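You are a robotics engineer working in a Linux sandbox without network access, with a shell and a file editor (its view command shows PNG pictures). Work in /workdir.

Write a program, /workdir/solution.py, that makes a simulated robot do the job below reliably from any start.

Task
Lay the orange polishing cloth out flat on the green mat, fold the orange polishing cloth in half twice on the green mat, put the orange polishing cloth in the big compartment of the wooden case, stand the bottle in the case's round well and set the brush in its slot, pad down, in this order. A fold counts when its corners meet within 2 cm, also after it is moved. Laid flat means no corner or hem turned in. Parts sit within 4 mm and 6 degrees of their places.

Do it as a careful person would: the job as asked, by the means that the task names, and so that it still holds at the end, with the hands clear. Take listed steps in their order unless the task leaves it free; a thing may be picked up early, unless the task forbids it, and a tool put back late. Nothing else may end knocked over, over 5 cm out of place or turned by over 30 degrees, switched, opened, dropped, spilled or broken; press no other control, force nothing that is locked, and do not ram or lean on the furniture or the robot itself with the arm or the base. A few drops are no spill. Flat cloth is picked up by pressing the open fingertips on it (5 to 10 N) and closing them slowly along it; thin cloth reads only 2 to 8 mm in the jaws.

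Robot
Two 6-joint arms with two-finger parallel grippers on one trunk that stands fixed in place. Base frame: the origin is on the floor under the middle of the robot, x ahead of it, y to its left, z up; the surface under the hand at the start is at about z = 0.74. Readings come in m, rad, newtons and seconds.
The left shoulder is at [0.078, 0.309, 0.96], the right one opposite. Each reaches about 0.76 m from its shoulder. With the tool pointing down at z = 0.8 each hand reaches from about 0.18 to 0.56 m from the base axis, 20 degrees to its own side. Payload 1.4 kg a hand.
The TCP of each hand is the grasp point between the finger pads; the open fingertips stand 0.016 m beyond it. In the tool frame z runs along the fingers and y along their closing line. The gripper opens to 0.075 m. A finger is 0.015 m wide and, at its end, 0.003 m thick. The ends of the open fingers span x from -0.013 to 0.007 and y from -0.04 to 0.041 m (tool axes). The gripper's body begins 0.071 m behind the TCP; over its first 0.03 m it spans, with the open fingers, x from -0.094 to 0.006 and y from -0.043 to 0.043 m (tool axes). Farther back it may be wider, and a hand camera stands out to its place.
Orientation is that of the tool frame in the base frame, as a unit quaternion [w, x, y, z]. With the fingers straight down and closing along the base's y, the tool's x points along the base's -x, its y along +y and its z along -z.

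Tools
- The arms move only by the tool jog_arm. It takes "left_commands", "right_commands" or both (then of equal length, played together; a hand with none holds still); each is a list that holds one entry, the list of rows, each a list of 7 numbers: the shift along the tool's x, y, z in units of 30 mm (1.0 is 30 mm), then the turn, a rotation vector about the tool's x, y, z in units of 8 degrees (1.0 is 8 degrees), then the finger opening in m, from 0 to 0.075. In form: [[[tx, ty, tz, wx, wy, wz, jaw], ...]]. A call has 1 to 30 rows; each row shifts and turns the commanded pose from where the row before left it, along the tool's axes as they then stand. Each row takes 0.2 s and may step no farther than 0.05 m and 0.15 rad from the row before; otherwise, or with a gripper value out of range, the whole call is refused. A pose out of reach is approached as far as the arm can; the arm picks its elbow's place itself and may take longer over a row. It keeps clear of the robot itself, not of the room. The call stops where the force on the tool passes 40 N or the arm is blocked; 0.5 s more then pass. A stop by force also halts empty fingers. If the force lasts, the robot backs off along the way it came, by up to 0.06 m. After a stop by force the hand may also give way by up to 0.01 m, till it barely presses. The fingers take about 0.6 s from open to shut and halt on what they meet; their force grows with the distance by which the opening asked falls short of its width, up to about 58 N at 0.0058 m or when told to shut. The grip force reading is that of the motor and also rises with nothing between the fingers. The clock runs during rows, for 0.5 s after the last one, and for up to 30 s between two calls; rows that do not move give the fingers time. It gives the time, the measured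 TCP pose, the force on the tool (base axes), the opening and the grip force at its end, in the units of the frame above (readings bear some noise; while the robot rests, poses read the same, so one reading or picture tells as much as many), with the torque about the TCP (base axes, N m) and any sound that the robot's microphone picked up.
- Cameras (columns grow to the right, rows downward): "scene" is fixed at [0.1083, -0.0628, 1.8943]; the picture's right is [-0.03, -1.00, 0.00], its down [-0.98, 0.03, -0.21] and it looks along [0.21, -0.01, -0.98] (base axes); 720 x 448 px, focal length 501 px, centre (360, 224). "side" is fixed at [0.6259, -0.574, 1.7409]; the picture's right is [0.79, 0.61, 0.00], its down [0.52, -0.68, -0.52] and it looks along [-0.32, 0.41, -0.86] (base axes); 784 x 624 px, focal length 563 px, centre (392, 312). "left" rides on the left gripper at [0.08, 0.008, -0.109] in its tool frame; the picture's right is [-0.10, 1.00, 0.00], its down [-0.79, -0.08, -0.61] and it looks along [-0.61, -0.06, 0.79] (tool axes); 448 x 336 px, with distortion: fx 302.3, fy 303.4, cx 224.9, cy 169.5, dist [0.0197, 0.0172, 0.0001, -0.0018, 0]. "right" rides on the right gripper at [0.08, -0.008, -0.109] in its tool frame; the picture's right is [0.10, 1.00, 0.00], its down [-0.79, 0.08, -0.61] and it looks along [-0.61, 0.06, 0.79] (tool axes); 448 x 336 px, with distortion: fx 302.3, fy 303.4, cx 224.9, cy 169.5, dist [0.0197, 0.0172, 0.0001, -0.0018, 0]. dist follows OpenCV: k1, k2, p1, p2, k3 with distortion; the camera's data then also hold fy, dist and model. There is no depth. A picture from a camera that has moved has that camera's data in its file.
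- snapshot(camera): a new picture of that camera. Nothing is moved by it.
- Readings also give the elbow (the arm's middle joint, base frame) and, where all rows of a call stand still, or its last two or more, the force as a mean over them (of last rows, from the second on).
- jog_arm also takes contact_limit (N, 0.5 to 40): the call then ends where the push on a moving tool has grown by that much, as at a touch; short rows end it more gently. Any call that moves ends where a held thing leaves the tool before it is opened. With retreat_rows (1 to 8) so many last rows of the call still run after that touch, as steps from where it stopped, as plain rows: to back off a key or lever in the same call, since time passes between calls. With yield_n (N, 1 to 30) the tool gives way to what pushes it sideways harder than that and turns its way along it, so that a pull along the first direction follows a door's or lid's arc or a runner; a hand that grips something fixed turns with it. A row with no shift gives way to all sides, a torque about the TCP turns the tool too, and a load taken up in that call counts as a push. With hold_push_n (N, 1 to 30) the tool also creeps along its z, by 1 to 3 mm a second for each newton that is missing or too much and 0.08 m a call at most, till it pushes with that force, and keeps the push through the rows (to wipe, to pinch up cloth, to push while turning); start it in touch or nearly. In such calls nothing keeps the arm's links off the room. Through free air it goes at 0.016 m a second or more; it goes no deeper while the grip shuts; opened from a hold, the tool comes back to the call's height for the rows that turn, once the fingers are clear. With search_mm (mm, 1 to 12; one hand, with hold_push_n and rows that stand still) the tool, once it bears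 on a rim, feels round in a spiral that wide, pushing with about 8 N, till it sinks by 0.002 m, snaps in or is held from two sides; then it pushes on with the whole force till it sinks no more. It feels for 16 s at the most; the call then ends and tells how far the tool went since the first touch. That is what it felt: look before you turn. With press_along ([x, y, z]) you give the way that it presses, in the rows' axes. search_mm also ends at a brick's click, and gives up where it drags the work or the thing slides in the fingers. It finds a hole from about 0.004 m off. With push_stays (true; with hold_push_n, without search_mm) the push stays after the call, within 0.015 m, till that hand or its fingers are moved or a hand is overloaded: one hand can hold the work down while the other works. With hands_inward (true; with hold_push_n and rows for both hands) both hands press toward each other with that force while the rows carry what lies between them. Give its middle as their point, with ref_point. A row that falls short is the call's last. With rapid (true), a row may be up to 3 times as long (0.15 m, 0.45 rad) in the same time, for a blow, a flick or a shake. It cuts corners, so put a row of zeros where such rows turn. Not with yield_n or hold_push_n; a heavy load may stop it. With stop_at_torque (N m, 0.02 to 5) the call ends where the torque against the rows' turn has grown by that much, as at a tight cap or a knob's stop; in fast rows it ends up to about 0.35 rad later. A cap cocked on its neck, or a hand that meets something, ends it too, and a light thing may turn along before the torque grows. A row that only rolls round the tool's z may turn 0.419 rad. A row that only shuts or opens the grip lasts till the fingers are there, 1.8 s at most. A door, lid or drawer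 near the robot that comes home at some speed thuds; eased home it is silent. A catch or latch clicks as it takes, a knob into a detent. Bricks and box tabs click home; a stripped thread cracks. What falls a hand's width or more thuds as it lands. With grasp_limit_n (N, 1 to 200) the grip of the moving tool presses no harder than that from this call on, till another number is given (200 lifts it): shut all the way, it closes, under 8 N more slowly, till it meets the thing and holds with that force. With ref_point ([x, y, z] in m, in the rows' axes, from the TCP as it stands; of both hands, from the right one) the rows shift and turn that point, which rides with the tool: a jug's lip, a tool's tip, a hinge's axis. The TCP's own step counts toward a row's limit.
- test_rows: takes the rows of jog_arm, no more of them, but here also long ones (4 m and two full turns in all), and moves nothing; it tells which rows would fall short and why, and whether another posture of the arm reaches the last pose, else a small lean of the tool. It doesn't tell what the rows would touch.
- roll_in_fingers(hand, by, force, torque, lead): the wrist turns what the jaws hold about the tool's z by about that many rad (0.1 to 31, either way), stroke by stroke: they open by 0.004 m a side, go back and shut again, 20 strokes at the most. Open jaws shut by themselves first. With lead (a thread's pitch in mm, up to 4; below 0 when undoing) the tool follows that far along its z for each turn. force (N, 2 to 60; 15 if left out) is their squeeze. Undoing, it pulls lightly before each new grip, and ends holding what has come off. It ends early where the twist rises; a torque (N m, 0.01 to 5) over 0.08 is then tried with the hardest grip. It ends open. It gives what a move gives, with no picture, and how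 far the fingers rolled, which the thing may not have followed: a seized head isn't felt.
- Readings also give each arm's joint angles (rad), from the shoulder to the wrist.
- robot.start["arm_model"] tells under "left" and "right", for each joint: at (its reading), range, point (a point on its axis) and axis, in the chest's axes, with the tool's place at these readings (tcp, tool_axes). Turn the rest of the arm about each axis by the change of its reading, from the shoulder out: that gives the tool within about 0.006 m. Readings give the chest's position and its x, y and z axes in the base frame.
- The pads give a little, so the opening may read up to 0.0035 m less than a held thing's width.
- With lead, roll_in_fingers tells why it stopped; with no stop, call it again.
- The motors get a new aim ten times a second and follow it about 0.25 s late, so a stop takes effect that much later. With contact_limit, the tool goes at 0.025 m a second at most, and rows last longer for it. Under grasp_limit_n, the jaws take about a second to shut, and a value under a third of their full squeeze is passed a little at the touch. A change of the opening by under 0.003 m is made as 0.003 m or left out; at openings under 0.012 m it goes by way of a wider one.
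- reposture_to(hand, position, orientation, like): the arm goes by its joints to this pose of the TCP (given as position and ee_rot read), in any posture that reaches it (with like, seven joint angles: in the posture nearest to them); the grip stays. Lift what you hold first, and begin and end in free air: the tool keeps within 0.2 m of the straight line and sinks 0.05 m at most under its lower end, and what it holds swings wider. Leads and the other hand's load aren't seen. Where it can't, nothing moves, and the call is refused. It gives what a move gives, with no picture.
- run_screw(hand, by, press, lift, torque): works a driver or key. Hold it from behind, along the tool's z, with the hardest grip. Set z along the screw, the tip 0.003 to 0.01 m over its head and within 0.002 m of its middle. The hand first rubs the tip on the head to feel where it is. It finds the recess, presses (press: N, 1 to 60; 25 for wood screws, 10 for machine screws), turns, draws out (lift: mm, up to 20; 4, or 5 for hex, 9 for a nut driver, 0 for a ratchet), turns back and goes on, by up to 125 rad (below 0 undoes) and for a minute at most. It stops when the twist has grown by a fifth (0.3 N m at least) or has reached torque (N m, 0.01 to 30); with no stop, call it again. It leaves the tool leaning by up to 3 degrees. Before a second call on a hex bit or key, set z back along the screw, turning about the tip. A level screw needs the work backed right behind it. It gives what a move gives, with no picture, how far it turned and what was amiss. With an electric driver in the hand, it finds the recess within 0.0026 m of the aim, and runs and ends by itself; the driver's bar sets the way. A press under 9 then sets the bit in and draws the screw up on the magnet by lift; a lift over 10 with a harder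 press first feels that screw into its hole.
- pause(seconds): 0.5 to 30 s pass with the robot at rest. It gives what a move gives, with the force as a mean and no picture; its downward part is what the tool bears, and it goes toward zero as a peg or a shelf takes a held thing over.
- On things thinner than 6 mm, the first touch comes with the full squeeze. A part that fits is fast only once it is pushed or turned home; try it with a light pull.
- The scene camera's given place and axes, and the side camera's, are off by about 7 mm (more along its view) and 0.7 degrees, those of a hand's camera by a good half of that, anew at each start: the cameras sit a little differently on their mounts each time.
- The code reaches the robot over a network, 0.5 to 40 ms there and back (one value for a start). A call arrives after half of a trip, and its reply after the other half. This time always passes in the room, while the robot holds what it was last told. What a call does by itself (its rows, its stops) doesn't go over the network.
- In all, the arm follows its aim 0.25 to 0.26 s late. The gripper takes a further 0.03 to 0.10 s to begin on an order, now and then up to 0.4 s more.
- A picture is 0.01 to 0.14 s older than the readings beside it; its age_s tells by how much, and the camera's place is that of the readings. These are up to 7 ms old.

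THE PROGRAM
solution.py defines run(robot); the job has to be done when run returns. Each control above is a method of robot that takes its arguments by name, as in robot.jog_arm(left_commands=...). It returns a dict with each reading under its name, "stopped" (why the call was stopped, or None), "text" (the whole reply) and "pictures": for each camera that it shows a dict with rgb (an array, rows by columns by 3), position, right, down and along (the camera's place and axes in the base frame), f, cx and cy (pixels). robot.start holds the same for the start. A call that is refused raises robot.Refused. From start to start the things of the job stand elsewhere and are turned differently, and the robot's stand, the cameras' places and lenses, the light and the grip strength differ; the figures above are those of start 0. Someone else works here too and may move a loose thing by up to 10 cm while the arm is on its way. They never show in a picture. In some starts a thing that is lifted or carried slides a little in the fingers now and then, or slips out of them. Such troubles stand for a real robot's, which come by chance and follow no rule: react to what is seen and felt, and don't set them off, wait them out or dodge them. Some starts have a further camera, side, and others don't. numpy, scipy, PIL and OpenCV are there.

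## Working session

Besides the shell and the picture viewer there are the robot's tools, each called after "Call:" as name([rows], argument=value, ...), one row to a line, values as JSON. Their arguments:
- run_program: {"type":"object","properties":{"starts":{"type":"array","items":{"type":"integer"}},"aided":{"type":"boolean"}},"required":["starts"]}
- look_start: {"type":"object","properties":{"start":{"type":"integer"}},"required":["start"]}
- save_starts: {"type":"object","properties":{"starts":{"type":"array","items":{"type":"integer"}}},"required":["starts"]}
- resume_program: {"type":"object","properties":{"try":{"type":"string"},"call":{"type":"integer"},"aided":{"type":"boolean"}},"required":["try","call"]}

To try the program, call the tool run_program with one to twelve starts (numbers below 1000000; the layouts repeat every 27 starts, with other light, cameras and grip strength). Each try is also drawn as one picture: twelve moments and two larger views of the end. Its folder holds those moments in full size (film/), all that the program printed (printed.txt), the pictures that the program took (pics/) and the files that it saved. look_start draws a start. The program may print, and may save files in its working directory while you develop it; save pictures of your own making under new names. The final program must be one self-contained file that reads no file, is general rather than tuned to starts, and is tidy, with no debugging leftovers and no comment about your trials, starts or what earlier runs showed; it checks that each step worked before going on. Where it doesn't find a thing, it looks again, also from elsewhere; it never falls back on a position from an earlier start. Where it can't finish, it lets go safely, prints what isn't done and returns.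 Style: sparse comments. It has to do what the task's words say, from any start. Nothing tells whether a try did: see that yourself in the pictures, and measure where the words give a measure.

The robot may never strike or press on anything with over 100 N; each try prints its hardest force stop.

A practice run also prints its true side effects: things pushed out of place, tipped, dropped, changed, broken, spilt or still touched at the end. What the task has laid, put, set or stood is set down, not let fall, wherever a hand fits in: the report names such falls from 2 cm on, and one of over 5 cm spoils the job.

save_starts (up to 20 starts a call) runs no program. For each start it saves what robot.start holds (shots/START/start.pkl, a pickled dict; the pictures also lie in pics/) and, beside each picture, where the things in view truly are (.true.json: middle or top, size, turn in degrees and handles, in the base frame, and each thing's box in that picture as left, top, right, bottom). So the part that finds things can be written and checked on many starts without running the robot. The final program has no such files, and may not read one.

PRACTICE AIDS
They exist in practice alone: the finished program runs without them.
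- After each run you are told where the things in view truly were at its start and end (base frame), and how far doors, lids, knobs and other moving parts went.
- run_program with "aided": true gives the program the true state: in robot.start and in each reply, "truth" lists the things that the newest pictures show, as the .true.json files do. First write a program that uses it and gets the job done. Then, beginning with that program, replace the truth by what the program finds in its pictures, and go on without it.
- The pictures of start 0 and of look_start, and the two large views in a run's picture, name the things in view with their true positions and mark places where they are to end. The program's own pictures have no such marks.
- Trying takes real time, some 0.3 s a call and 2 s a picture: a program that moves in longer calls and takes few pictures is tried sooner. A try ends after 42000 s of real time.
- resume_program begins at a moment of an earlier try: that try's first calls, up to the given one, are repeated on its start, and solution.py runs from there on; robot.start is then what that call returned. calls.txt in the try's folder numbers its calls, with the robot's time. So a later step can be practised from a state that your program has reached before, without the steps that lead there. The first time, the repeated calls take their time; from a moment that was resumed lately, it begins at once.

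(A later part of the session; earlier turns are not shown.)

```bash
cd /workdir && wc -l src/* && cat src/e_fold.py
```

```text
   657 src/a_core.py
   216 src/b_hands.py
   151 src/c_see.py
   477 src/d_spread.py
   111 src/dev.py
   349 src/e_fold.py
    47 src/exp1.py
    36 src/exp10.py
    22 src/exp100.py
    21 src/exp101.py
    32 src/exp102.py
    51 src/exp103.py
    45 src/exp104.py
    62 src/exp105.py
    58 src/exp106.py
    78 src/exp107.py
    73 src/exp108.py
    16 src/exp11.py
    21 src/exp12.py
    22 src/exp13.py
     4 src/exp14.py
    15 src/exp15.py
    21 src/exp16.py
    29 src/exp17.py
    18 src/exp18.py
     5 src/exp19.py
    19 src/exp2.py
    19 src/exp20.py
    30 src/exp21.py
    27 src/exp22.py
    21 src/exp23.py
    21 src/exp24.py
    40 src/exp25.py
    46 src/exp26.py
    66 src/exp27.py
    49 src/exp28.py
    28 src/exp29.py
    60 src/exp3.py
    33 src/exp30.py
    57 src/exp31.py
    51 src/exp32.py
    11 src/exp33.py
    23 src/exp34.py
    34 src/exp35.py
    27 src/exp36.py
    47 src/exp37.py
    72 src/exp38.py
    37 src/exp4.py
    16 src/exp40.py
    18 src/exp41.py
    30 src/exp42.py
    31 src/exp43.py
    10 src/exp44.py
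    36 src/exp45.py
    21 src/exp46.py
    21 src/exp47.py
    20 src/exp48.py
     8 src/exp49.py
    25 src/exp5.py
    38 src/exp50.py
    19 src/exp51.py
    32 src/exp52.py
    12 src/exp53.py
    36 src/exp54.py
    10 src/exp55.py
    64 src/exp56.py
    13 src/exp57.py
    39 src/exp58.py
    25 src/exp59.py
    36 src/exp6.py
     9 src/exp60.py
    19 src/exp61.py
    29 src/exp62.py
    18 src/exp63.py
     5 src/exp64.py
    17 src/exp65.py
    22 src/exp66.py
    28 src/exp7.py
    58 src/exp70.py
    42 src/exp71.py
    10 src/exp72.py
    58 src/exp73.py
     6 src/exp74.py
    10 src/exp75.py
    34 src/exp76.py
    35 src/exp77.py
    22 src/exp78.py
    24 src/exp79.py
     5 src/exp8.py
    41 src/exp80.py
    34 src/exp81.py
    20 src/exp82.py
    12 src/exp83.py
    21 src/exp84.py
     9 src/exp85.py
     8 src/exp86.py
    13 src/exp87.py
    21 src/exp88.py
    36 src/exp89.py
    50 src/exp9.py
    20 src/exp90.py
    29 src/exp91.py
    20 src/exp92.py
    21 src/exp93.py
     9 src/exp94.py
    11 src/exp95.py
     5 src/exp96.py
    28 src/exp97.py
    52 src/exp98.py
    21 src/exp99.py
    49 src/exp_cal.py
   195 src/f_things.py
     4 src/full.py
   236 src/g_stow.py
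    33 src/h_run.py
    43 src/k.py
    45 src/kin0.py
   167 src/old_fold.py
     2 src/var.py
    61 src/x_book.py
    50 src/x_flip.py
    58 src/x_single.py
    32 src/x_smooth.py
    33 src/x_trial.py
    54 src/x_util.py
  6009 total


# ---------------------------------------------------------------- folding and packing the cloth

TWO_LAYERS, FOUR_LAYERS = 0.00175, 0.0021
SHOVEL, BITE, MOUTH = 1.05, 0.026, 0.04
BRINK = (-0.04, 0.07), (-0.015, 0.04), (0.03, 0.028)
RUCKS = cycle([(0.044, 0.0), (0.052, 0.0), (0.04, -0.003), (0.048, 0.004)])
VAR = dict(past=-0.004)  # DEV


def unmoved(view, shape):
    """Whether a hand's camera still finds the cloth where the survey did."""
    cloth, bare = (view.sample(mask, shape.grid.points(height)) > 0.5
                   for mask, height in zip(cloth_pixels(view), (0.01, 0.002)))
    depth = shape.depth()
    steep = np.linalg.norm(shape.grid.xy - view.pos[:2], axis=-1) < 1.6 * (view.pos[2] - TABLE)
    wrong = steep & bare & (depth > 0.012) | largest(steep & cloth) & (depth < -0.015) & (depth > -0.035)
    if wrong.sum() * shape.grid.step ** 2 > 1e-4: print('   unmoved', int(wrong.sum() * shape.grid.step ** 2 * 1e6)); _moved.append((view.__dict__, shape.mask, shape.grid.origin)); pickle.dump(_moved, open('moved.pkl', 'wb'))  # DEV
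    return wrong.sum() * shape.grid.step ** 2 < 0.001


def halved(rig, places, lead):
    """Raises the ridge a little and tells whether the cloth then reaches equally far on both sides of each hand."""
    rig.move({arm: tipped(xy, 0.03, R) for arm, (xy, R) in places.items()}, speed=0.08, rest=1)
    spans = []
    for arm in places:
        view, grip, yaw = rig.look(arm), tip(arm)[:2] + lead, facing(arm.pose[1])
        for side in (1, -1):
            points = np.array([[at(grip + t * way(yaw) + s * way(yaw + side * np.pi / 2), 0.002)
                                for s in np.arange(0.05, 0.135, 0.001)] for t in np.arange(0, 0.025, 0.003)])
            spans.append(0.05 + 0.001 * np.median(view.sample(cloth_pixels(view)[0], points).sum(1)))
        keep(rig, 'tent', [view]); c = (own(rig)[:, :2] - grip) @ rot([0, 0, yaw])[:2, :2]; c = c[c[:, 0] < 0.1]; c = c[np.argsort(-c[:, 1])]; print('  [%d] tent' % rig.robot.n, arm.side[0], mm(spans[-2:]), 'true', mm(c[:, 1]), mm(c[:, 0]), 'w', mm(arm.width * 10))  # DEV
    return np.ptp(spans) < 0.012


def take_middle(rig, shape):
    """Both hands pinch the cloth's middle line, each on its own side."""
    corners = shape.box()[0]
    hems = {side: (corners[1, side] + corners[-1, side]) / 2 for side in (1, -1)}
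    centre, across = (hems[1] + hems[-1]) / 2, unit(hems[1] - hems[-1])
    centre = (rim(shape, centre, across) + rim(shape, centre, -across)) / 2
    lead = 0.0025 * way(heading(across) - np.pi / 2)
    places = {arm: (centre - lead + arm.sign * 0.076 * across, tool(heading(-arm.sign * across), 0.47)) for arm in rig.arms}
    if min(arm.margin(tipped(xy, 0, R)) for arm, (xy, R) in places.items()) < 0.04:
        near = {arm: corners[-1, arm.sign] + 0.014 * np.array([1, -arm.sign]) for arm in rig.arms}
        stroke(rig, {arm: (xy, xy + [-0.022, 0.004]) for arm, xy in near.items()})
        raise Setback("the cloth was out of reach")
    above = {arm: tipped(centre + arm.sign * 0.116 * across, 0.06, R) for arm, (xy, R) in places.items()}
    must(rig.swing(above, jaw=GAP))
    must(all(unmoved(rig.look(arm), shape) for arm in places), "the cloth has been moved")
    if not (pinch(rig, places, ease=0.019) and halved(rig, places, lead)):
        iron(rig, places, GAP + 0.004, 2.4)
        raise Setback("the pinch missed the middle")
    say(rig, 'pinched')  # DEV


def fold_once(rig, shape):
    """Both hands lift the cloth by its middle line and draw it over the table's edge, one half on the other."""
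    mat = rig.mat
    ordered(rig)  # DEV
    take_middle(rig, shape)
    span, (x, y) = between(rig) + 0.006, mat.local((tip(rig.left) + tip(rig.right)) / 2)
    crease = np.clip(mat.local([0.48, 0])[0], -0.005, 0.05) - 0.015 - 0.012 * remote(rig)

    def pose(arm, xy, height):
        R = tool(mat.yaw - arm.sign * np.pi / 2, 0.47)
        return tipped(xy, height, R) if arm.margin(tipped(xy, height, R)) > 0.06 else nearest(rig, arm, xy, height, R)

    def go(path, y=lane(rig), span=span, **options):
        goals = {arm: [pose(arm, mat.point(x, y + arm.sign * span / 2), height) for x, height in path] for arm in rig.arms}
        must(rig.move(goals, **options) or not rig.left.holding)

    go([(x - 0.01, 0.06), (x - 0.06, 0.14)], y, speed=0.1)
    go([(rig.edge - 0.045, 0.14)], rest=2)
    go([*[(rig.edge + s, height) for s, height in BRINK], (rig.edge + 0.075, 0.004), (crease, 0.004)], speed=0.12, rest=1)
    rig.left.holding = rig.right.holding = 0.0
    go([(crease + 0.012, 0.008)], speed=0.06, jaw=0.02, rest=2)
    go([(crease + 0.045, 0.01), (crease + 0.055, 0.05)], speed=0.06, jaw=OPEN)
    rel(rig, 'free1', mat.yaw)  # DEV
    go([(crease, 0.08)], span=0.23)


def toe(arm, width):
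    """The end of the lower finger, for a hand that leans to its own side."""
    return np.array([-0.003, arm.sign * (width / 2 + 0.003), TIP])


def hem_corner(shape, centre, yaw, side):
    """Where the near hem of the once folded cloth meets its left (1) or right (-1) end."""
    ahead, outward = way(yaw), way(yaw + side * np.pi / 2)
    hem, end = rim(shape, centre + 0.085 * outward, -ahead), rim(shape, centre - 0.025 * ahead, outward)
    return end + (hem - end) @ ahead * ahead


def take_end(rig, shape, corner, yaw):
    """The left hand pushes up a ruck beside the right corners; a finger of the right hand slides in under both layers."""
    helper, arm = rig.arms
    rise, aside = next(RUCKS)
    ahead, left = way(yaw), way(yaw + np.pi / 2)
    heel = corner + 0.012 * (ahead + left)
    options = [(way(yaw + skew), tool(yaw + skew - np.pi / 2, tilt))
               for skew in (0.2, 0.3, 0.4) for tilt in np.arange(0.47, 0.7, 0.04)]
    margins = [min(0.1, helper.margin(tipped(heel + 0.055 * closing, 0, R))) for closing, R in options]
    closing, level = options[np.argmax(margins)]
    print('  end', mm(rise), mm(aside), 'option', np.argmax(margins), '%.2f' % max(margins))  # DEV
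    if max(margins) < 0.05:
        turn(rig, shape, STRIP, (max(rig.mat.local(shape.centre)[0] - 0.01, -0.075), lane(rig)), -0.15)
        raise Setback("the cloth was out of reach")

    def rucking(height, width=OPEN, back=0.0):
        return tipped(heel + (OPEN - width / 2) * closing + back * left, height, level)

    def shovel(depth, height, ruck=rise, width=MOUTH):
        R, crest = tool(yaw, 0, 1.2), OPEN - (3 * ruck - rise) / 4 + aside
        return at(corner + depth * left + crest * ahead, height) - R @ toe(arm, width), R

    must(rig.swing({helper: rucking(0.06, back=0.04), arm: shovel(-0.035, 0.05)}, jaw=OPEN))
    must(unmoved(rig.look(helper), shape), "the cloth has been moved")
    arm.jaw = MOUTH
    must(rig.move({helper: [rucking(0.03, back=0.01), rucking(0.008)], arm: [shovel(-0.025, h) for h in (0.03, 0.008)]},
                  speed=0.1))
    steps = [(force, OPEN) for force in np.linspace(0, 17, 4)] + [(17, width) for width in np.linspace(OPEN, rise, 7)]
    rig.send({helper: [(helper.pressing(rucking(0, width), force), width) for force, width in steps]})
    shot(rig, arm, 'e')  # DEV
    rig.move({arm: [shovel(depth, 0.004) for depth in (-0.014, 0.028)]}, speed=0.05, rest=1)
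    widths = np.linspace(rise, 0.066, 6)
    rig.send({helper: [(helper.pressing(rucking(0, width), 10), width) for width in widths],
              arm: [(arm.nominal(shovel(0.028, 0.004, width)), MOUTH) for width in widths]})
    shot(rig, arm, 'e')  # DEV
    rig.send({arm: [(arm.nominal(shovel(0.022, 0.004 + 0.2 * (MOUTH - width), 0.066, width)), width)
                    for width in (MOUTH, 0.03, 0.02, 0.01, 0, 0, 0)]})
    rig.move({helper: [rucking(0.01, 0.066), rucking(0.04, 0.066, 0.02), rucking(0.07, back=0.17)]}, speed=0.15)
    rig.park(helper)


def fold_twice(rig, shape):
    """The right hand lays the right end over on the left one. It soon points down, so that the corners stay together."""
    arm = rig.right
    centre, yaw, _ = shape.misfit(STRIP)
    ahead, left = way(yaw), way(yaw + np.pi / 2)
    corner = hem_corner(shape, centre, yaw, -1)
    take_end(rig, shape, corner, yaw)
    first = tip(arm)[:2]

    def held(xy, height, least=-0.2):
        poses = [tipped(xy, height, tool(yaw, 0, lean)) for lean in np.arange(least, 1.3, 0.04)]
        return next((pose for pose in poses if arm.margin(pose) > 0.08), poses[-1])

    def arc(steps):
        return rig.move({arm: [held(first + (last - first) * (1 - np.cos(t)) / 2, 0.08 * np.sin(t) + 0.014,
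                                    np.interp(t, (0, 1.3, np.pi), (1.2, 0, -0.2))) for t in np.array(steps) * np.pi / 12]},
                        speed=0.125, rest=1)

    def give_up():
        unclasp(rig, [arm], 0.014)
        rig.move({arm: [held(first - out * left, height, 1.2) for out, height in ((0.037, 0.012), (0.047, 0.05))]}, speed=0.1)
        raise Setback("the right hand did not get under both layers")

    print('  clamp w', mm(arm.width * 10))  # DEV
    if not (clasps(arm) and arm.width > TWO_LAYERS):
        give_up()
    goal = hem_corner(survey(rig), centre, yaw, 1)
    last = goal + (first - corner) @ ahead * ahead + (VAR['past'] - 0.022) * left
    must(arc(range(1, 6)))
    view = rig.look(arm)
    bared = np.array([[at(corner + x * ahead + y * left, 0.002) for x in (0.015, 0.025, 0.035)] for y in (0.02, 0.03, 0.04)])
    keep(rig, 'e', [view]); print('  [%d] up w' % rig.robot.n, mm(arm.width * 10), '%.2f' % view.sample(cloth_pixels(view)[0], bared).mean(), str(mm(own(rig)[[rig.order[3], rig.order[2]]] - tip(arm) - at([0, 0]))).replace(' ', ''))  # DEV
    if view.sample(cloth_pixels(view)[0], bared).mean() > 0.3:
        must(arc(range(4, -1, -1)))
        give_up()
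    must(arc(range(6, 13)))
    unclasp(rig, [arm], 0.02)
    rel(rig, 'laid2', yaw)  # DEV
    rig.move({arm: [held(last + on * left, height) for on, height in ((0.012, 0.016), (0.03, 0.018), (0.035, 0.05))]},
             speed=0.06)
    rel(rig, 'free2', yaw); print('  goal', mm(rig.mat.local(goal)))  # DEV


def turn(rig, shape, size, place, angle):
    """The right hand's open fingertips bear on the folded cloth, turn it and slide it to this place on the mat."""
    def pose(share, height):
        *xy, yaw = first + share * (last - first)
        return tipped(xy, height, tool(yaw + offset, tilt))

    arm, first = rig.right, np.hstack(shape.misfit(size)[:2])
    last = np.r_[rig.mat.point(*place), rig.mat.yaw + angle]
    offset, tilt = arm.bearing(last) - angle / 2, np.interp(norm(first[:2] - arm.base), (0.53, 0.57), (0.45, 0.6))
    must(rig.swing({arm: pose(0, 0.07)}, jaw=OPEN) and unmoved(rig.look(arm), shape), "the cloth has been moved")
    must(rig.move({arm: [pose(0, height) for height in (0.03, 0.006)]}, speed=0.12))
    rig.send({arm: [(arm.pressing(pose(share, 0), 4), OPEN) for share in np.r_[0, 0, np.linspace(0, 1.07, 19), 1.07, 1]]})
    rig.move({arm: [pose(1, height) for height in (0.01, 0.04)]}, speed=0.12)
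    rel(rig, 'turned', rig.mat.yaw)  # DEV


def turn_square(rig, shape):
    turn(rig, shape, SQUARE, (-0.045, -0.005), np.pi / 2)


def rim(shape, centre, outward):
    """The middle of the outline's side that faces this way."""
    d = shape.ring - centre
    far = (d @ outward)[(np.abs(cross(d, outward)) < 0.03) & (d @ outward > 0.03)]
    must(len(far), "the cloth has been moved")
    return centre + np.median(far) * outward


def scoop(rig, shape):
    """The right hand pins the folded cloth while a finger of the left one slides under its crease. Unlike a pinch,
    this takes all layers and does not shift them."""
    arm, pin = rig.arms
    centre, yaw, _ = shape.misfit(SQUARE)
    outward, R = way(yaw + np.pi / 2), tool(yaw, 0, -SHOVEL)
    crease = rim(shape, centre, outward)

    def shovel(out, height, width=MOUTH, push=0):
        pose = at(crease + out * outward, height) - R @ toe(arm, width), R
        return (arm.pressing(pose, push, toe(arm, width)), width) if push else pose

    def pinning(height):
        return tipped(crease - 0.085 * outward, height, tool(yaw + np.pi / 2, 0.45))

    must(arm.margin(shovel(-BITE, 0)) > 0.03, "the cloth is out of reach")
    must(rig.swing({arm: shovel(0.04, 0.07), pin: pinning(0.07)}, jaw=OPEN))
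    must(unmoved(rig.look(pin), shape), "the cloth has been moved")
    arm.jaw = MOUTH
    must(rig.move({arm: [shovel(0.015, h) for h in (0.03, 0.008)], pin: [pinning(h) for h in (0.03, 0.008)]}, speed=0.1))
    rig.send({pin: [(pin.pressing(pinning(0.003), 4), OPEN)],
              arm: [shovel(out, 0, push=1.5) for out in np.r_[0.015, 0.015, np.linspace(0.015, -BITE, 6), -BITE]]})
    rel(rig, 'under', yaw + np.pi / 2, arm); shot(rig, pin, 'f')  # DEV
    rig.send({arm: [(arm.nominal(shovel(-BITE, 0.002, width)), width) for width in (0.03, 0.02, 0.01, 0, 0, 0)]})
    rig.move({pin: [pinning(h) for h in (0.01, 0.05)]}, speed=0.12)
    rig.park(pin)
    rel(rig, 'wedged 0 w%d' % (arm.width * 1e4), yaw + np.pi / 2, arm)  # DEV
    if not (clasps(arm) and arm.width > FOUR_LAYERS):
        unclasp(rig, [arm], 0.012)
        rig.move({arm: [shovel(0.01, h, 0.012) for h in (0.004, 0.04)]}, speed=0.1)
        raise Setback("the left hand did not get under all layers")
    return crease - BITE * outward


def tow(rig, arm, tilt, path, speed=0.1):
    """Draws the cloth by the crease in the jaws through (x, y, height, lean); the hand turns as the cloth trails."""
    last, course, poses = np.r_[tip(arm), path[0][3]], facing(arm.aim[1]) + arm.sign * np.pi / 2, []
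    for stop in path:
        for *xy, height, lean in np.linspace(last, stop, int(norm(stop[:3] - last[:3]) / 0.018) + 2)[1:]:
            course = heading(xy - last[:2] + 0.08 * way(course))
            poses.append(nearest(rig, arm, xy, height, tool(course - arm.sign * np.pi / 2, tilt, -arm.sign * lean)))
            last = np.r_[xy, height, lean]
    must(rig.move({arm: poses}, speed=speed))


def pack(rig, shape):
    """The left hand tows the cloth over the case's rim into the bay; hanging free, its layers would fan out."""
    arm, case = rig.left, rig.case
    grip, tilt = scoop(rig, shape), 0
    path = (-0.185, 0.048, 0.9), (-0.05, 0.048, 0.7), (0.0, 0.034, 0.6), (0.046, 0.022, 0.5)
    tow(rig, arm, tilt, [np.r_[grip + [0, 0.03], 0.025, SHOVEL],
                         *(np.r_[case.point(BAY + [0, s]), height, lean] for s, height, lean in path)])
    yaw = heading(case.R[:, 1]) - np.pi / 2
    rel(rig, 'bay', yaw + np.pi / 2, arm)  # DEV
    unclasp(rig, [arm], 0.018)
    rig.move({arm: [nearest(rig, arm, case.point(BAY + [0, s]), height, tool(yaw, tilt, -lean))
                    for s, height, lean in ((0.06, 0.028, 0.3), (0.07, 0.06, 0.3), (0.06, 0.1, 0.3))]}, speed=0.08)


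def on_case(rig):
    """The cloth in or on the case, whose wood is of its hue but darker."""
    rig.left.jaw = OPEN
    view = inspect(rig, rig.left, at(rig.case.point(BAY), FLOOR), 0.24)
    keep(rig, 'bay', [view])  # DEV
    return Shape([view], Grid(rig.case.point((0, 0)), 0.24, 0.001), height=FLOOR + 0.004, dimmest=-0.55)


def is_packed(rig):
    shape = on_case(rig)
    if shape.area > 0.001: print('   bay', spreadof(rig), mm(shape.misfit(SQUARE)[2]), mm(np.ptp(shape.ring, axis=0)), mm(np.abs([rig.case.local(xy) - BAY for xy in shape.ring]).max(0)))  # DEV
    return shape.fits(SQUARE, 0.014) and max(np.abs(rig.case.local(xy) - BAY).max() for xy in shape.ring) < 0.083


def fetch(rig):
    """Takes hold of the cloth if it lies in the case or on top of it."""
    arm = rig.left
    for _ in range(3):
        rig.park()
        on_table = survey(rig).area
        shape = on_case(rig)
        in_bay = np.abs((shape.grid.xy - rig.case.point(BAY)) @ rig.case.R[:2, :2]).max(-1) < 0.045
        if shape.area > 0.001 and shape.depth()[in_bay].max() > 0.02:
            spot = shape.deepest(in_bay), FLOOR
        elif shape.area > 0.001 and on_table < 0.003 and shape.depth().max() > 0.015:
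            spot = shape.deepest(), RIM
        else:
            return False
        if take_top(rig, [arm], *spot):
            return True
        release(rig, [arm])
    return False


def advance(rig, step, shape, size, within):
    """Tries the step as long as the cloth's outline is of this size; returns the outline that comes of it."""
    for _ in range(7):
        must(shape.fits(size, within), "the cloth lies askew")
        done = False
        try:
            step(rig, shape)
            done = True
        except Setback as setback:
            print('  setback', step.__name__, setback)  # DEV
            must(not any(arm.holding for arm in rig.arms), setback)
        release(rig, rig.arms)
        shape = survey(rig)
        say(rig, step.__name__ + ' %s' % (mm([shape.misfit(z)[2] for z in (FLAT, STRIP, TURNED, SQUARE)]) if shape.area > 0.001 else None))  # DEV
        if done:
            return shape
    raise Setback("the hands did not get hold of the cloth")


def is_square(rig, shape):
    view = inspect(rig, rig.right, at(shape.centre), 0.2)
    rig.park()
    keep(rig, 'sq', [view])  # DEV
    shape = Shape([view], Grid(shape.centre, 0.14, 0.001), rig.obstacles, 0.005)
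    if shape.area > 0.001: print('   square', spreadof(rig), mm(shape.misfit(SQUARE)[2]), mm(cv2.minAreaRect(shape.ring.astype(np.float32))[1]))  # DEV
    return shape.fits(SQUARE, 0.016)


def fold_and_pack(rig, shape):
    shape = advance(rig, fold_once, shape, FLAT, 0.012)
    shape = advance(rig, fold_twice, shape, STRIP, 0.016)
    for _ in range(2):
        if shape.area > 0.001: is_square(rig, shape)  # DEV
        shape = advance(rig, turn_square, shape, SQUARE, 0.03)
    must(shape.area > 0.001 and is_square(rig, shape), "the corners do not meet")
    locate_case(rig)
    advance(rig, pack, shape, SQUARE, 0.03)
    must(is_packed(rig), "the cloth does not lie folded in the case")


def put_cloth_away(rig):
    for attempt in range(12):
        try:
            return fold_and_pack(rig, spread(rig, attempt > 0))
        except Setback as setback:
            print("Spreading the cloth anew:", setback)
        if not any(arm.holding for arm in rig.arms):
            fetch(rig)
    raise Failed("the cloth would not stay folded")
```

```bash
cd /workdir && cat src/h_run.py && cat src/c_see.py && cat tools/build.py
```

```text
# ---------------------------------------------------------------- the job

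def job(rig):
    """Yields what is still to be done, before each step."""
    yield "the cloth, the bottle and the brush"
    rig.calibrate()
    locate_case(rig)
    say(rig, 'cal')  # DEV
    put_cloth_away(rig)
    yield "the bottle and the brush"
    stow(rig, Bottle)
    yield "the brush"
    stow(rig, Brush)
    yield "the bottle"
    if not is_stowed(rig, Bottle):
        stow(rig, Bottle)
    yield "the cloth"
    must(is_packed(rig), "it no longer lies folded in the case")


def run(robot):
    rig, left_over = Rig(robot), None
    try:
        for left_over in job(rig):
            pass
        print("The cloth, the bottle and the brush are in the case.")
    except (Failed, robot.Refused) as trouble:
        print("Not put away: %s (%s)." % (left_over, trouble))
    for finish in (put_down, put_down):
        with suppress(Failed, robot.Refused):
            return finish(rig)


# ---------------------------------------------------------------- seeing the cloth

SIDE = 0.254
FLAT, STRIP, TURNED, SQUARE = (SIDE, SIDE), (SIDE / 2, SIDE), (SIDE, SIDE / 2), (SIDE / 2, SIDE / 2)


def grow(mask, size):
    return cv2.dilate(mask.astype(np.uint8), np.ones((size, size), np.uint8)) > 0


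def cloth_pixels(view, dimmest=-1.2):
    """Masks of the cloth and of the bare table or mat; everything else hides the table."""
    red, yellow, light = np.moveaxis(chroma(view.rgb) - view.wood, -1, 0)
    cloth = (red > 0.09 + 0.3 * np.maximum(yellow, 0)) & (light > dimmest)
    mat = red < -0.42
    border = grow(cloth, 5) & grow(mat, 5)
    cloth |= border & (red > -0.1) & (yellow > -0.25) & ~grow(~cloth & ~border & (np.abs(red) < 0.1), 3)
    bare = (mat | border | (np.abs(red - 0.3 * yellow) < 0.1) & (yellow > -0.17) & (light > -1.1)) & ~cloth
    return cloth & (view.hidden == 0), bare & (view.hidden == 0)


class Corner:
    """A bend of the outline, with straight lines fitted to both its sides."""

    def __init__(self, shape, index):
        ring, step = shape.ring, shape.spacing
        self.index = index
        self.sides, self.lengths, lines, rough, known = [], [], [], [], []
        for sense in (1, -1):
            run = (index + sense * np.arange(int(0.27 / step))) % len(ring)
            near = slice(int(0.007 / step), int(0.034 / step))
            mean, along = fit_line(ring[run[near]])
            lines.append((mean, along))
            rough.append(np.std(cross(along, ring[run[near]] - mean)))
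            known.append(shape.sure[run[:near.stop]].mean())
            length = 0.034
            while length < 0.26 and shape.sure[run[int(length / step)]]:
                points = ring[run[near.start:int((length + 0.008) / step)]]
                mean, along = fit_line(points)
                if np.abs(cross(along, points - mean)).max() > 0.002 + 0.015 * length:
                    break
                length += 0.008
            self.sides.append(lines[-1][1])
            self.lengths.append(length)
        (p, u), (q, v) = lines
        self.angle = np.arccos(np.clip(u @ v, -1, 1))
        self.xy = p + u * cross(q - p, v) / cross(u, v) if abs(cross(u, v)) > 0.3 else ring[index]
        self.inward = unit(u + v)
        self.blunt = np.linalg.norm(ring - self.xy, axis=1).min()
        self.rough, self.known = max(rough), min(known)
        self.cost = ((self.angle - np.pi / 2) / 0.17) ** 2 + (self.blunt / (0.001 + shape.grain)) ** 2
        self.cost += (self.rough / 0.0007) ** 2 + 10 * (1 - self.known) + sum(0.03 / n for n in self.lengths)


def cross(a, b):
    return a[..., 0] * b[..., 1] - a[..., 1] * b[..., 0]


def fit_line(points):
    mean = points.mean(0)
    along = np.linalg.svd(points - mean, full_matrices=False)[2][0]
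    return mean, along * np.sign(along @ (points[-1] - points[0]) + 1e-12)


class Shape:
    """The cloth's outline on the table, as these views show it."""

    def __init__(self, views, grid, hidden=(), height=0.001, dimmest=-1.2):
        self.grid, points = grid, grid.points(height)
        seen, free = [], []
        for view in views:
            cloth, bare = cloth_pixels(view, dimmest)
            seen.append(view.sample(cv2.GaussianBlur(cloth.astype(np.float32), (0, 0), 0.6), points))
            free.append(view.sample(cv2.GaussianBlur(bare.astype(np.float32), (0, 0), 0.6), points))
        self.grain = min(norm(v.pos - points[len(points) // 2, len(points) // 2]) / v.K[0, 0] for v in views)
        self.bare = np.max(free, 0) > 0.5
        mask = (np.max(seen, 0) > 0.5) & ~self.bare
        for centre, half, _ in hidden:
            mask &= (np.abs(grid.xy - centre) > half).any(-1)
        self.mask = ndi.binary_fill_holes(largest(ndi.binary_opening(mask, iterations=1)))
        self.area = self.mask.sum() * grid.step ** 2
        self.corners = []
        if self.area < 0.001:
            return
        self.centre = grid.xy[self.mask].mean(0)
        ring = cv2.findContours(self.mask.astype(np.uint8), cv2.RETR_EXTERNAL, cv2.CHAIN_APPROX_NONE)[0][0][:, 0, ::-1]
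        ring = ndi.gaussian_filter1d(grid.origin + ring * grid.step, 1.0, axis=0, mode="wrap")
        run = np.r_[0, np.cumsum(np.linalg.norm(np.roll(ring, -1, 0) - ring, axis=1))]
        self.spacing = 0.001
        even = np.arange(0, run[-1], self.spacing)
        ring = np.stack([np.interp(even, run, np.r_[c, c[0]]) for c in ring.T], 1)
        self.ring = ring = ring if cross(ring, np.roll(ring, -1, 0)).sum() > 0 else ring[::-1]
        along = unit(np.roll(ring, -8, 0) - np.roll(ring, 8, 0))
        self.inward = np.c_[-along[:, 1], along[:, 0]]
        self.sure = grid.value(self.bare, ring - self.inward * (0.002 + 1.5 * self.grain)) > 0.5
        ahead, behind = unit(np.roll(ring, -18, 0) - ring), unit(ring - np.roll(ring, 18, 0))
        bend = np.arctan2(cross(behind, ahead), (behind * ahead).sum(1))
        peaks = np.nonzero((bend > 0.6) & (bend == ndi.maximum_filter1d(bend, 25, mode="wrap")))[0]
        self.corners = sorted((Corner(self, i) for i in peaks), key=lambda c: c.cost)

    def depth(self):
        """How far each place lies inside the outline."""
        return (ndi.distance_transform_edt(self.mask) - ndi.distance_transform_edt(~self.mask)) * self.grid.step

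    def deepest(self, among=True):
        return self.grid.xy.reshape(-1, 2)[np.argmax(self.depth() * among)]

    def box(self):
        """The four outermost points, by their signs along x and y, and how far the outline strays from their sides."""
        yaw = wrap(np.radians(cv2.minAreaRect(self.ring.astype(np.float32))[2]), np.pi / 2)
        keys = (1, 1), (-1, 1), (-1, -1), (1, -1)
        points = np.array([self.ring[np.argmax(self.ring @ way(yaw + heading(key)))] for key in keys])
        outside = cross(self.ring[:, None] - points, unit(np.roll(points, -1, 0) - points)).max(1)
        return dict(zip(keys, points)), np.abs(outside).max()

    def misfit(self, size, curl=0.0):
        """The pose of the rectangle of this size that fits best, and the outline's greatest distance from it.
        Corners that curl up look short, so they get this allowance."""
        centre, half = self.centre, np.array(size) / 2
        yaw = wrap(np.radians(cv2.minAreaRect(self.ring.astype(np.float32))[2]), np.pi / 2)
        for _ in range(4):
            axes = rot([0, 0, yaw])[:2, :2]
            local = (self.ring - centre) @ axes
            over = np.abs(local) - half
            out = axes.T[np.argmax(over, 1)] * np.sign(local[np.arange(len(local)), np.argmax(over, 1)])[:, None]
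            step = np.linalg.lstsq(np.c_[out, cross(self.ring - centre, out)], over.max(1), rcond=None)[0]
            centre, yaw = centre + step[:2], yaw + step[2]
        blunt = [np.linalg.norm(local - half * key, axis=1).min() - self.grain for key in product((-1, 1), repeat=2)]
        stray = np.abs(over.max(1)) - curl * (over.min(1) > -0.03)
        return centre, yaw, max(stray.max(), max(blunt) - curl)

    def chamfer(self, size):
        """How far the bluntest corner falls short of where its hems would meet."""
        centre, yaw, _ = self.misfit(size)
        gaps = []
        for key in product((-1, 1), repeat=2):
            over = (self.ring - centre) @ rot([0, 0, yaw])[:2, :2] * key - np.array(size) / 2
            hems = [np.median(over[(over[:, k] > -0.04) & (np.abs(over[:, 1 - k] + 0.035) < 0.012), k]) for k in (0, 1)]
            gaps.append((sum(hems) - over.sum(1).max()) / np.sqrt(2))
        return max(gaps)

    def skew(self):
        """By how much the far hem of the flat cloth is shifted to the left of the near one."""
        centre, yaw, _ = self.misfit(FLAT)
        x, y = ((self.grid.xy[self.mask] - centre) @ rot([0, 0, yaw])[:2, :2]).T
        return SIDE * np.corrcoef(x, y)[0, 1]

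    def fits(self, size, within):
        return self.area > 0.7 * size[0] * size[1] and self.misfit(size)[2] < within
import sys,pickle,base64,glob
# build.py part part ... [@run:n ...]
res=[];parts=[]
for a in sys.argv[1:]:
    if a[0]=='@':
        d,n=a[1:].split(':');n=int(n)
        st=pickle.load(open(f'/workdir/runs/{d}/state.pkl','rb')); res.append((n,st[n]))
        import numpy as np
        for k in sorted(st):
            t=st[k]['truth'].get('orange polishing cloth')
            if k<=n and t and t['lies_open']>0.93:
                c=np.array(t['own_corners'])[:,:2]; c-=c.mean(0); st[n]['order']=[int(np.argmax(c@k)) for k in ((1,1),(-1,1),(-1,-1),(1,-1))]
    else: parts+=('a_core b_hands c_see d_spread e_fold f_things g_stow h_run dev'.split() if a=='ALL' else [a])
s=''.join(open(f'/workdir/src/{p}.py').read() for p in parts)
if 'dev' in parts: s+='\nRESUME = '+(repr(base64.b64encode(pickle.dumps(res))) if res else 'None')+'\n'
compile(s,'solution.py','exec')
open('/workdir/solution.py','w').write(s)
import symtable,builtins
top=symtable.symtable(s,'s','exec'); known={x.get_name() for x in top.get_symbols() if x.is_assigned() or x.is_imported() or x.is_namespace()}|set(dir(builtins))
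def walk(t):
    for x in t.get_symbols():
        if x.is_global() and x.is_referenced() and x.get_name() not in known: print('UNDEFINED',x.get_name(),'in',t.get_name())
    for c in t.get_children(): walk(c)
walk(top)
import re,collections
print(*['TWICE '+k for k,v in collections.Counter(re.findall(r'^def (\w+)',s,re.M)).items() if v>1 and k not in('run','spreadof')],end='')
```

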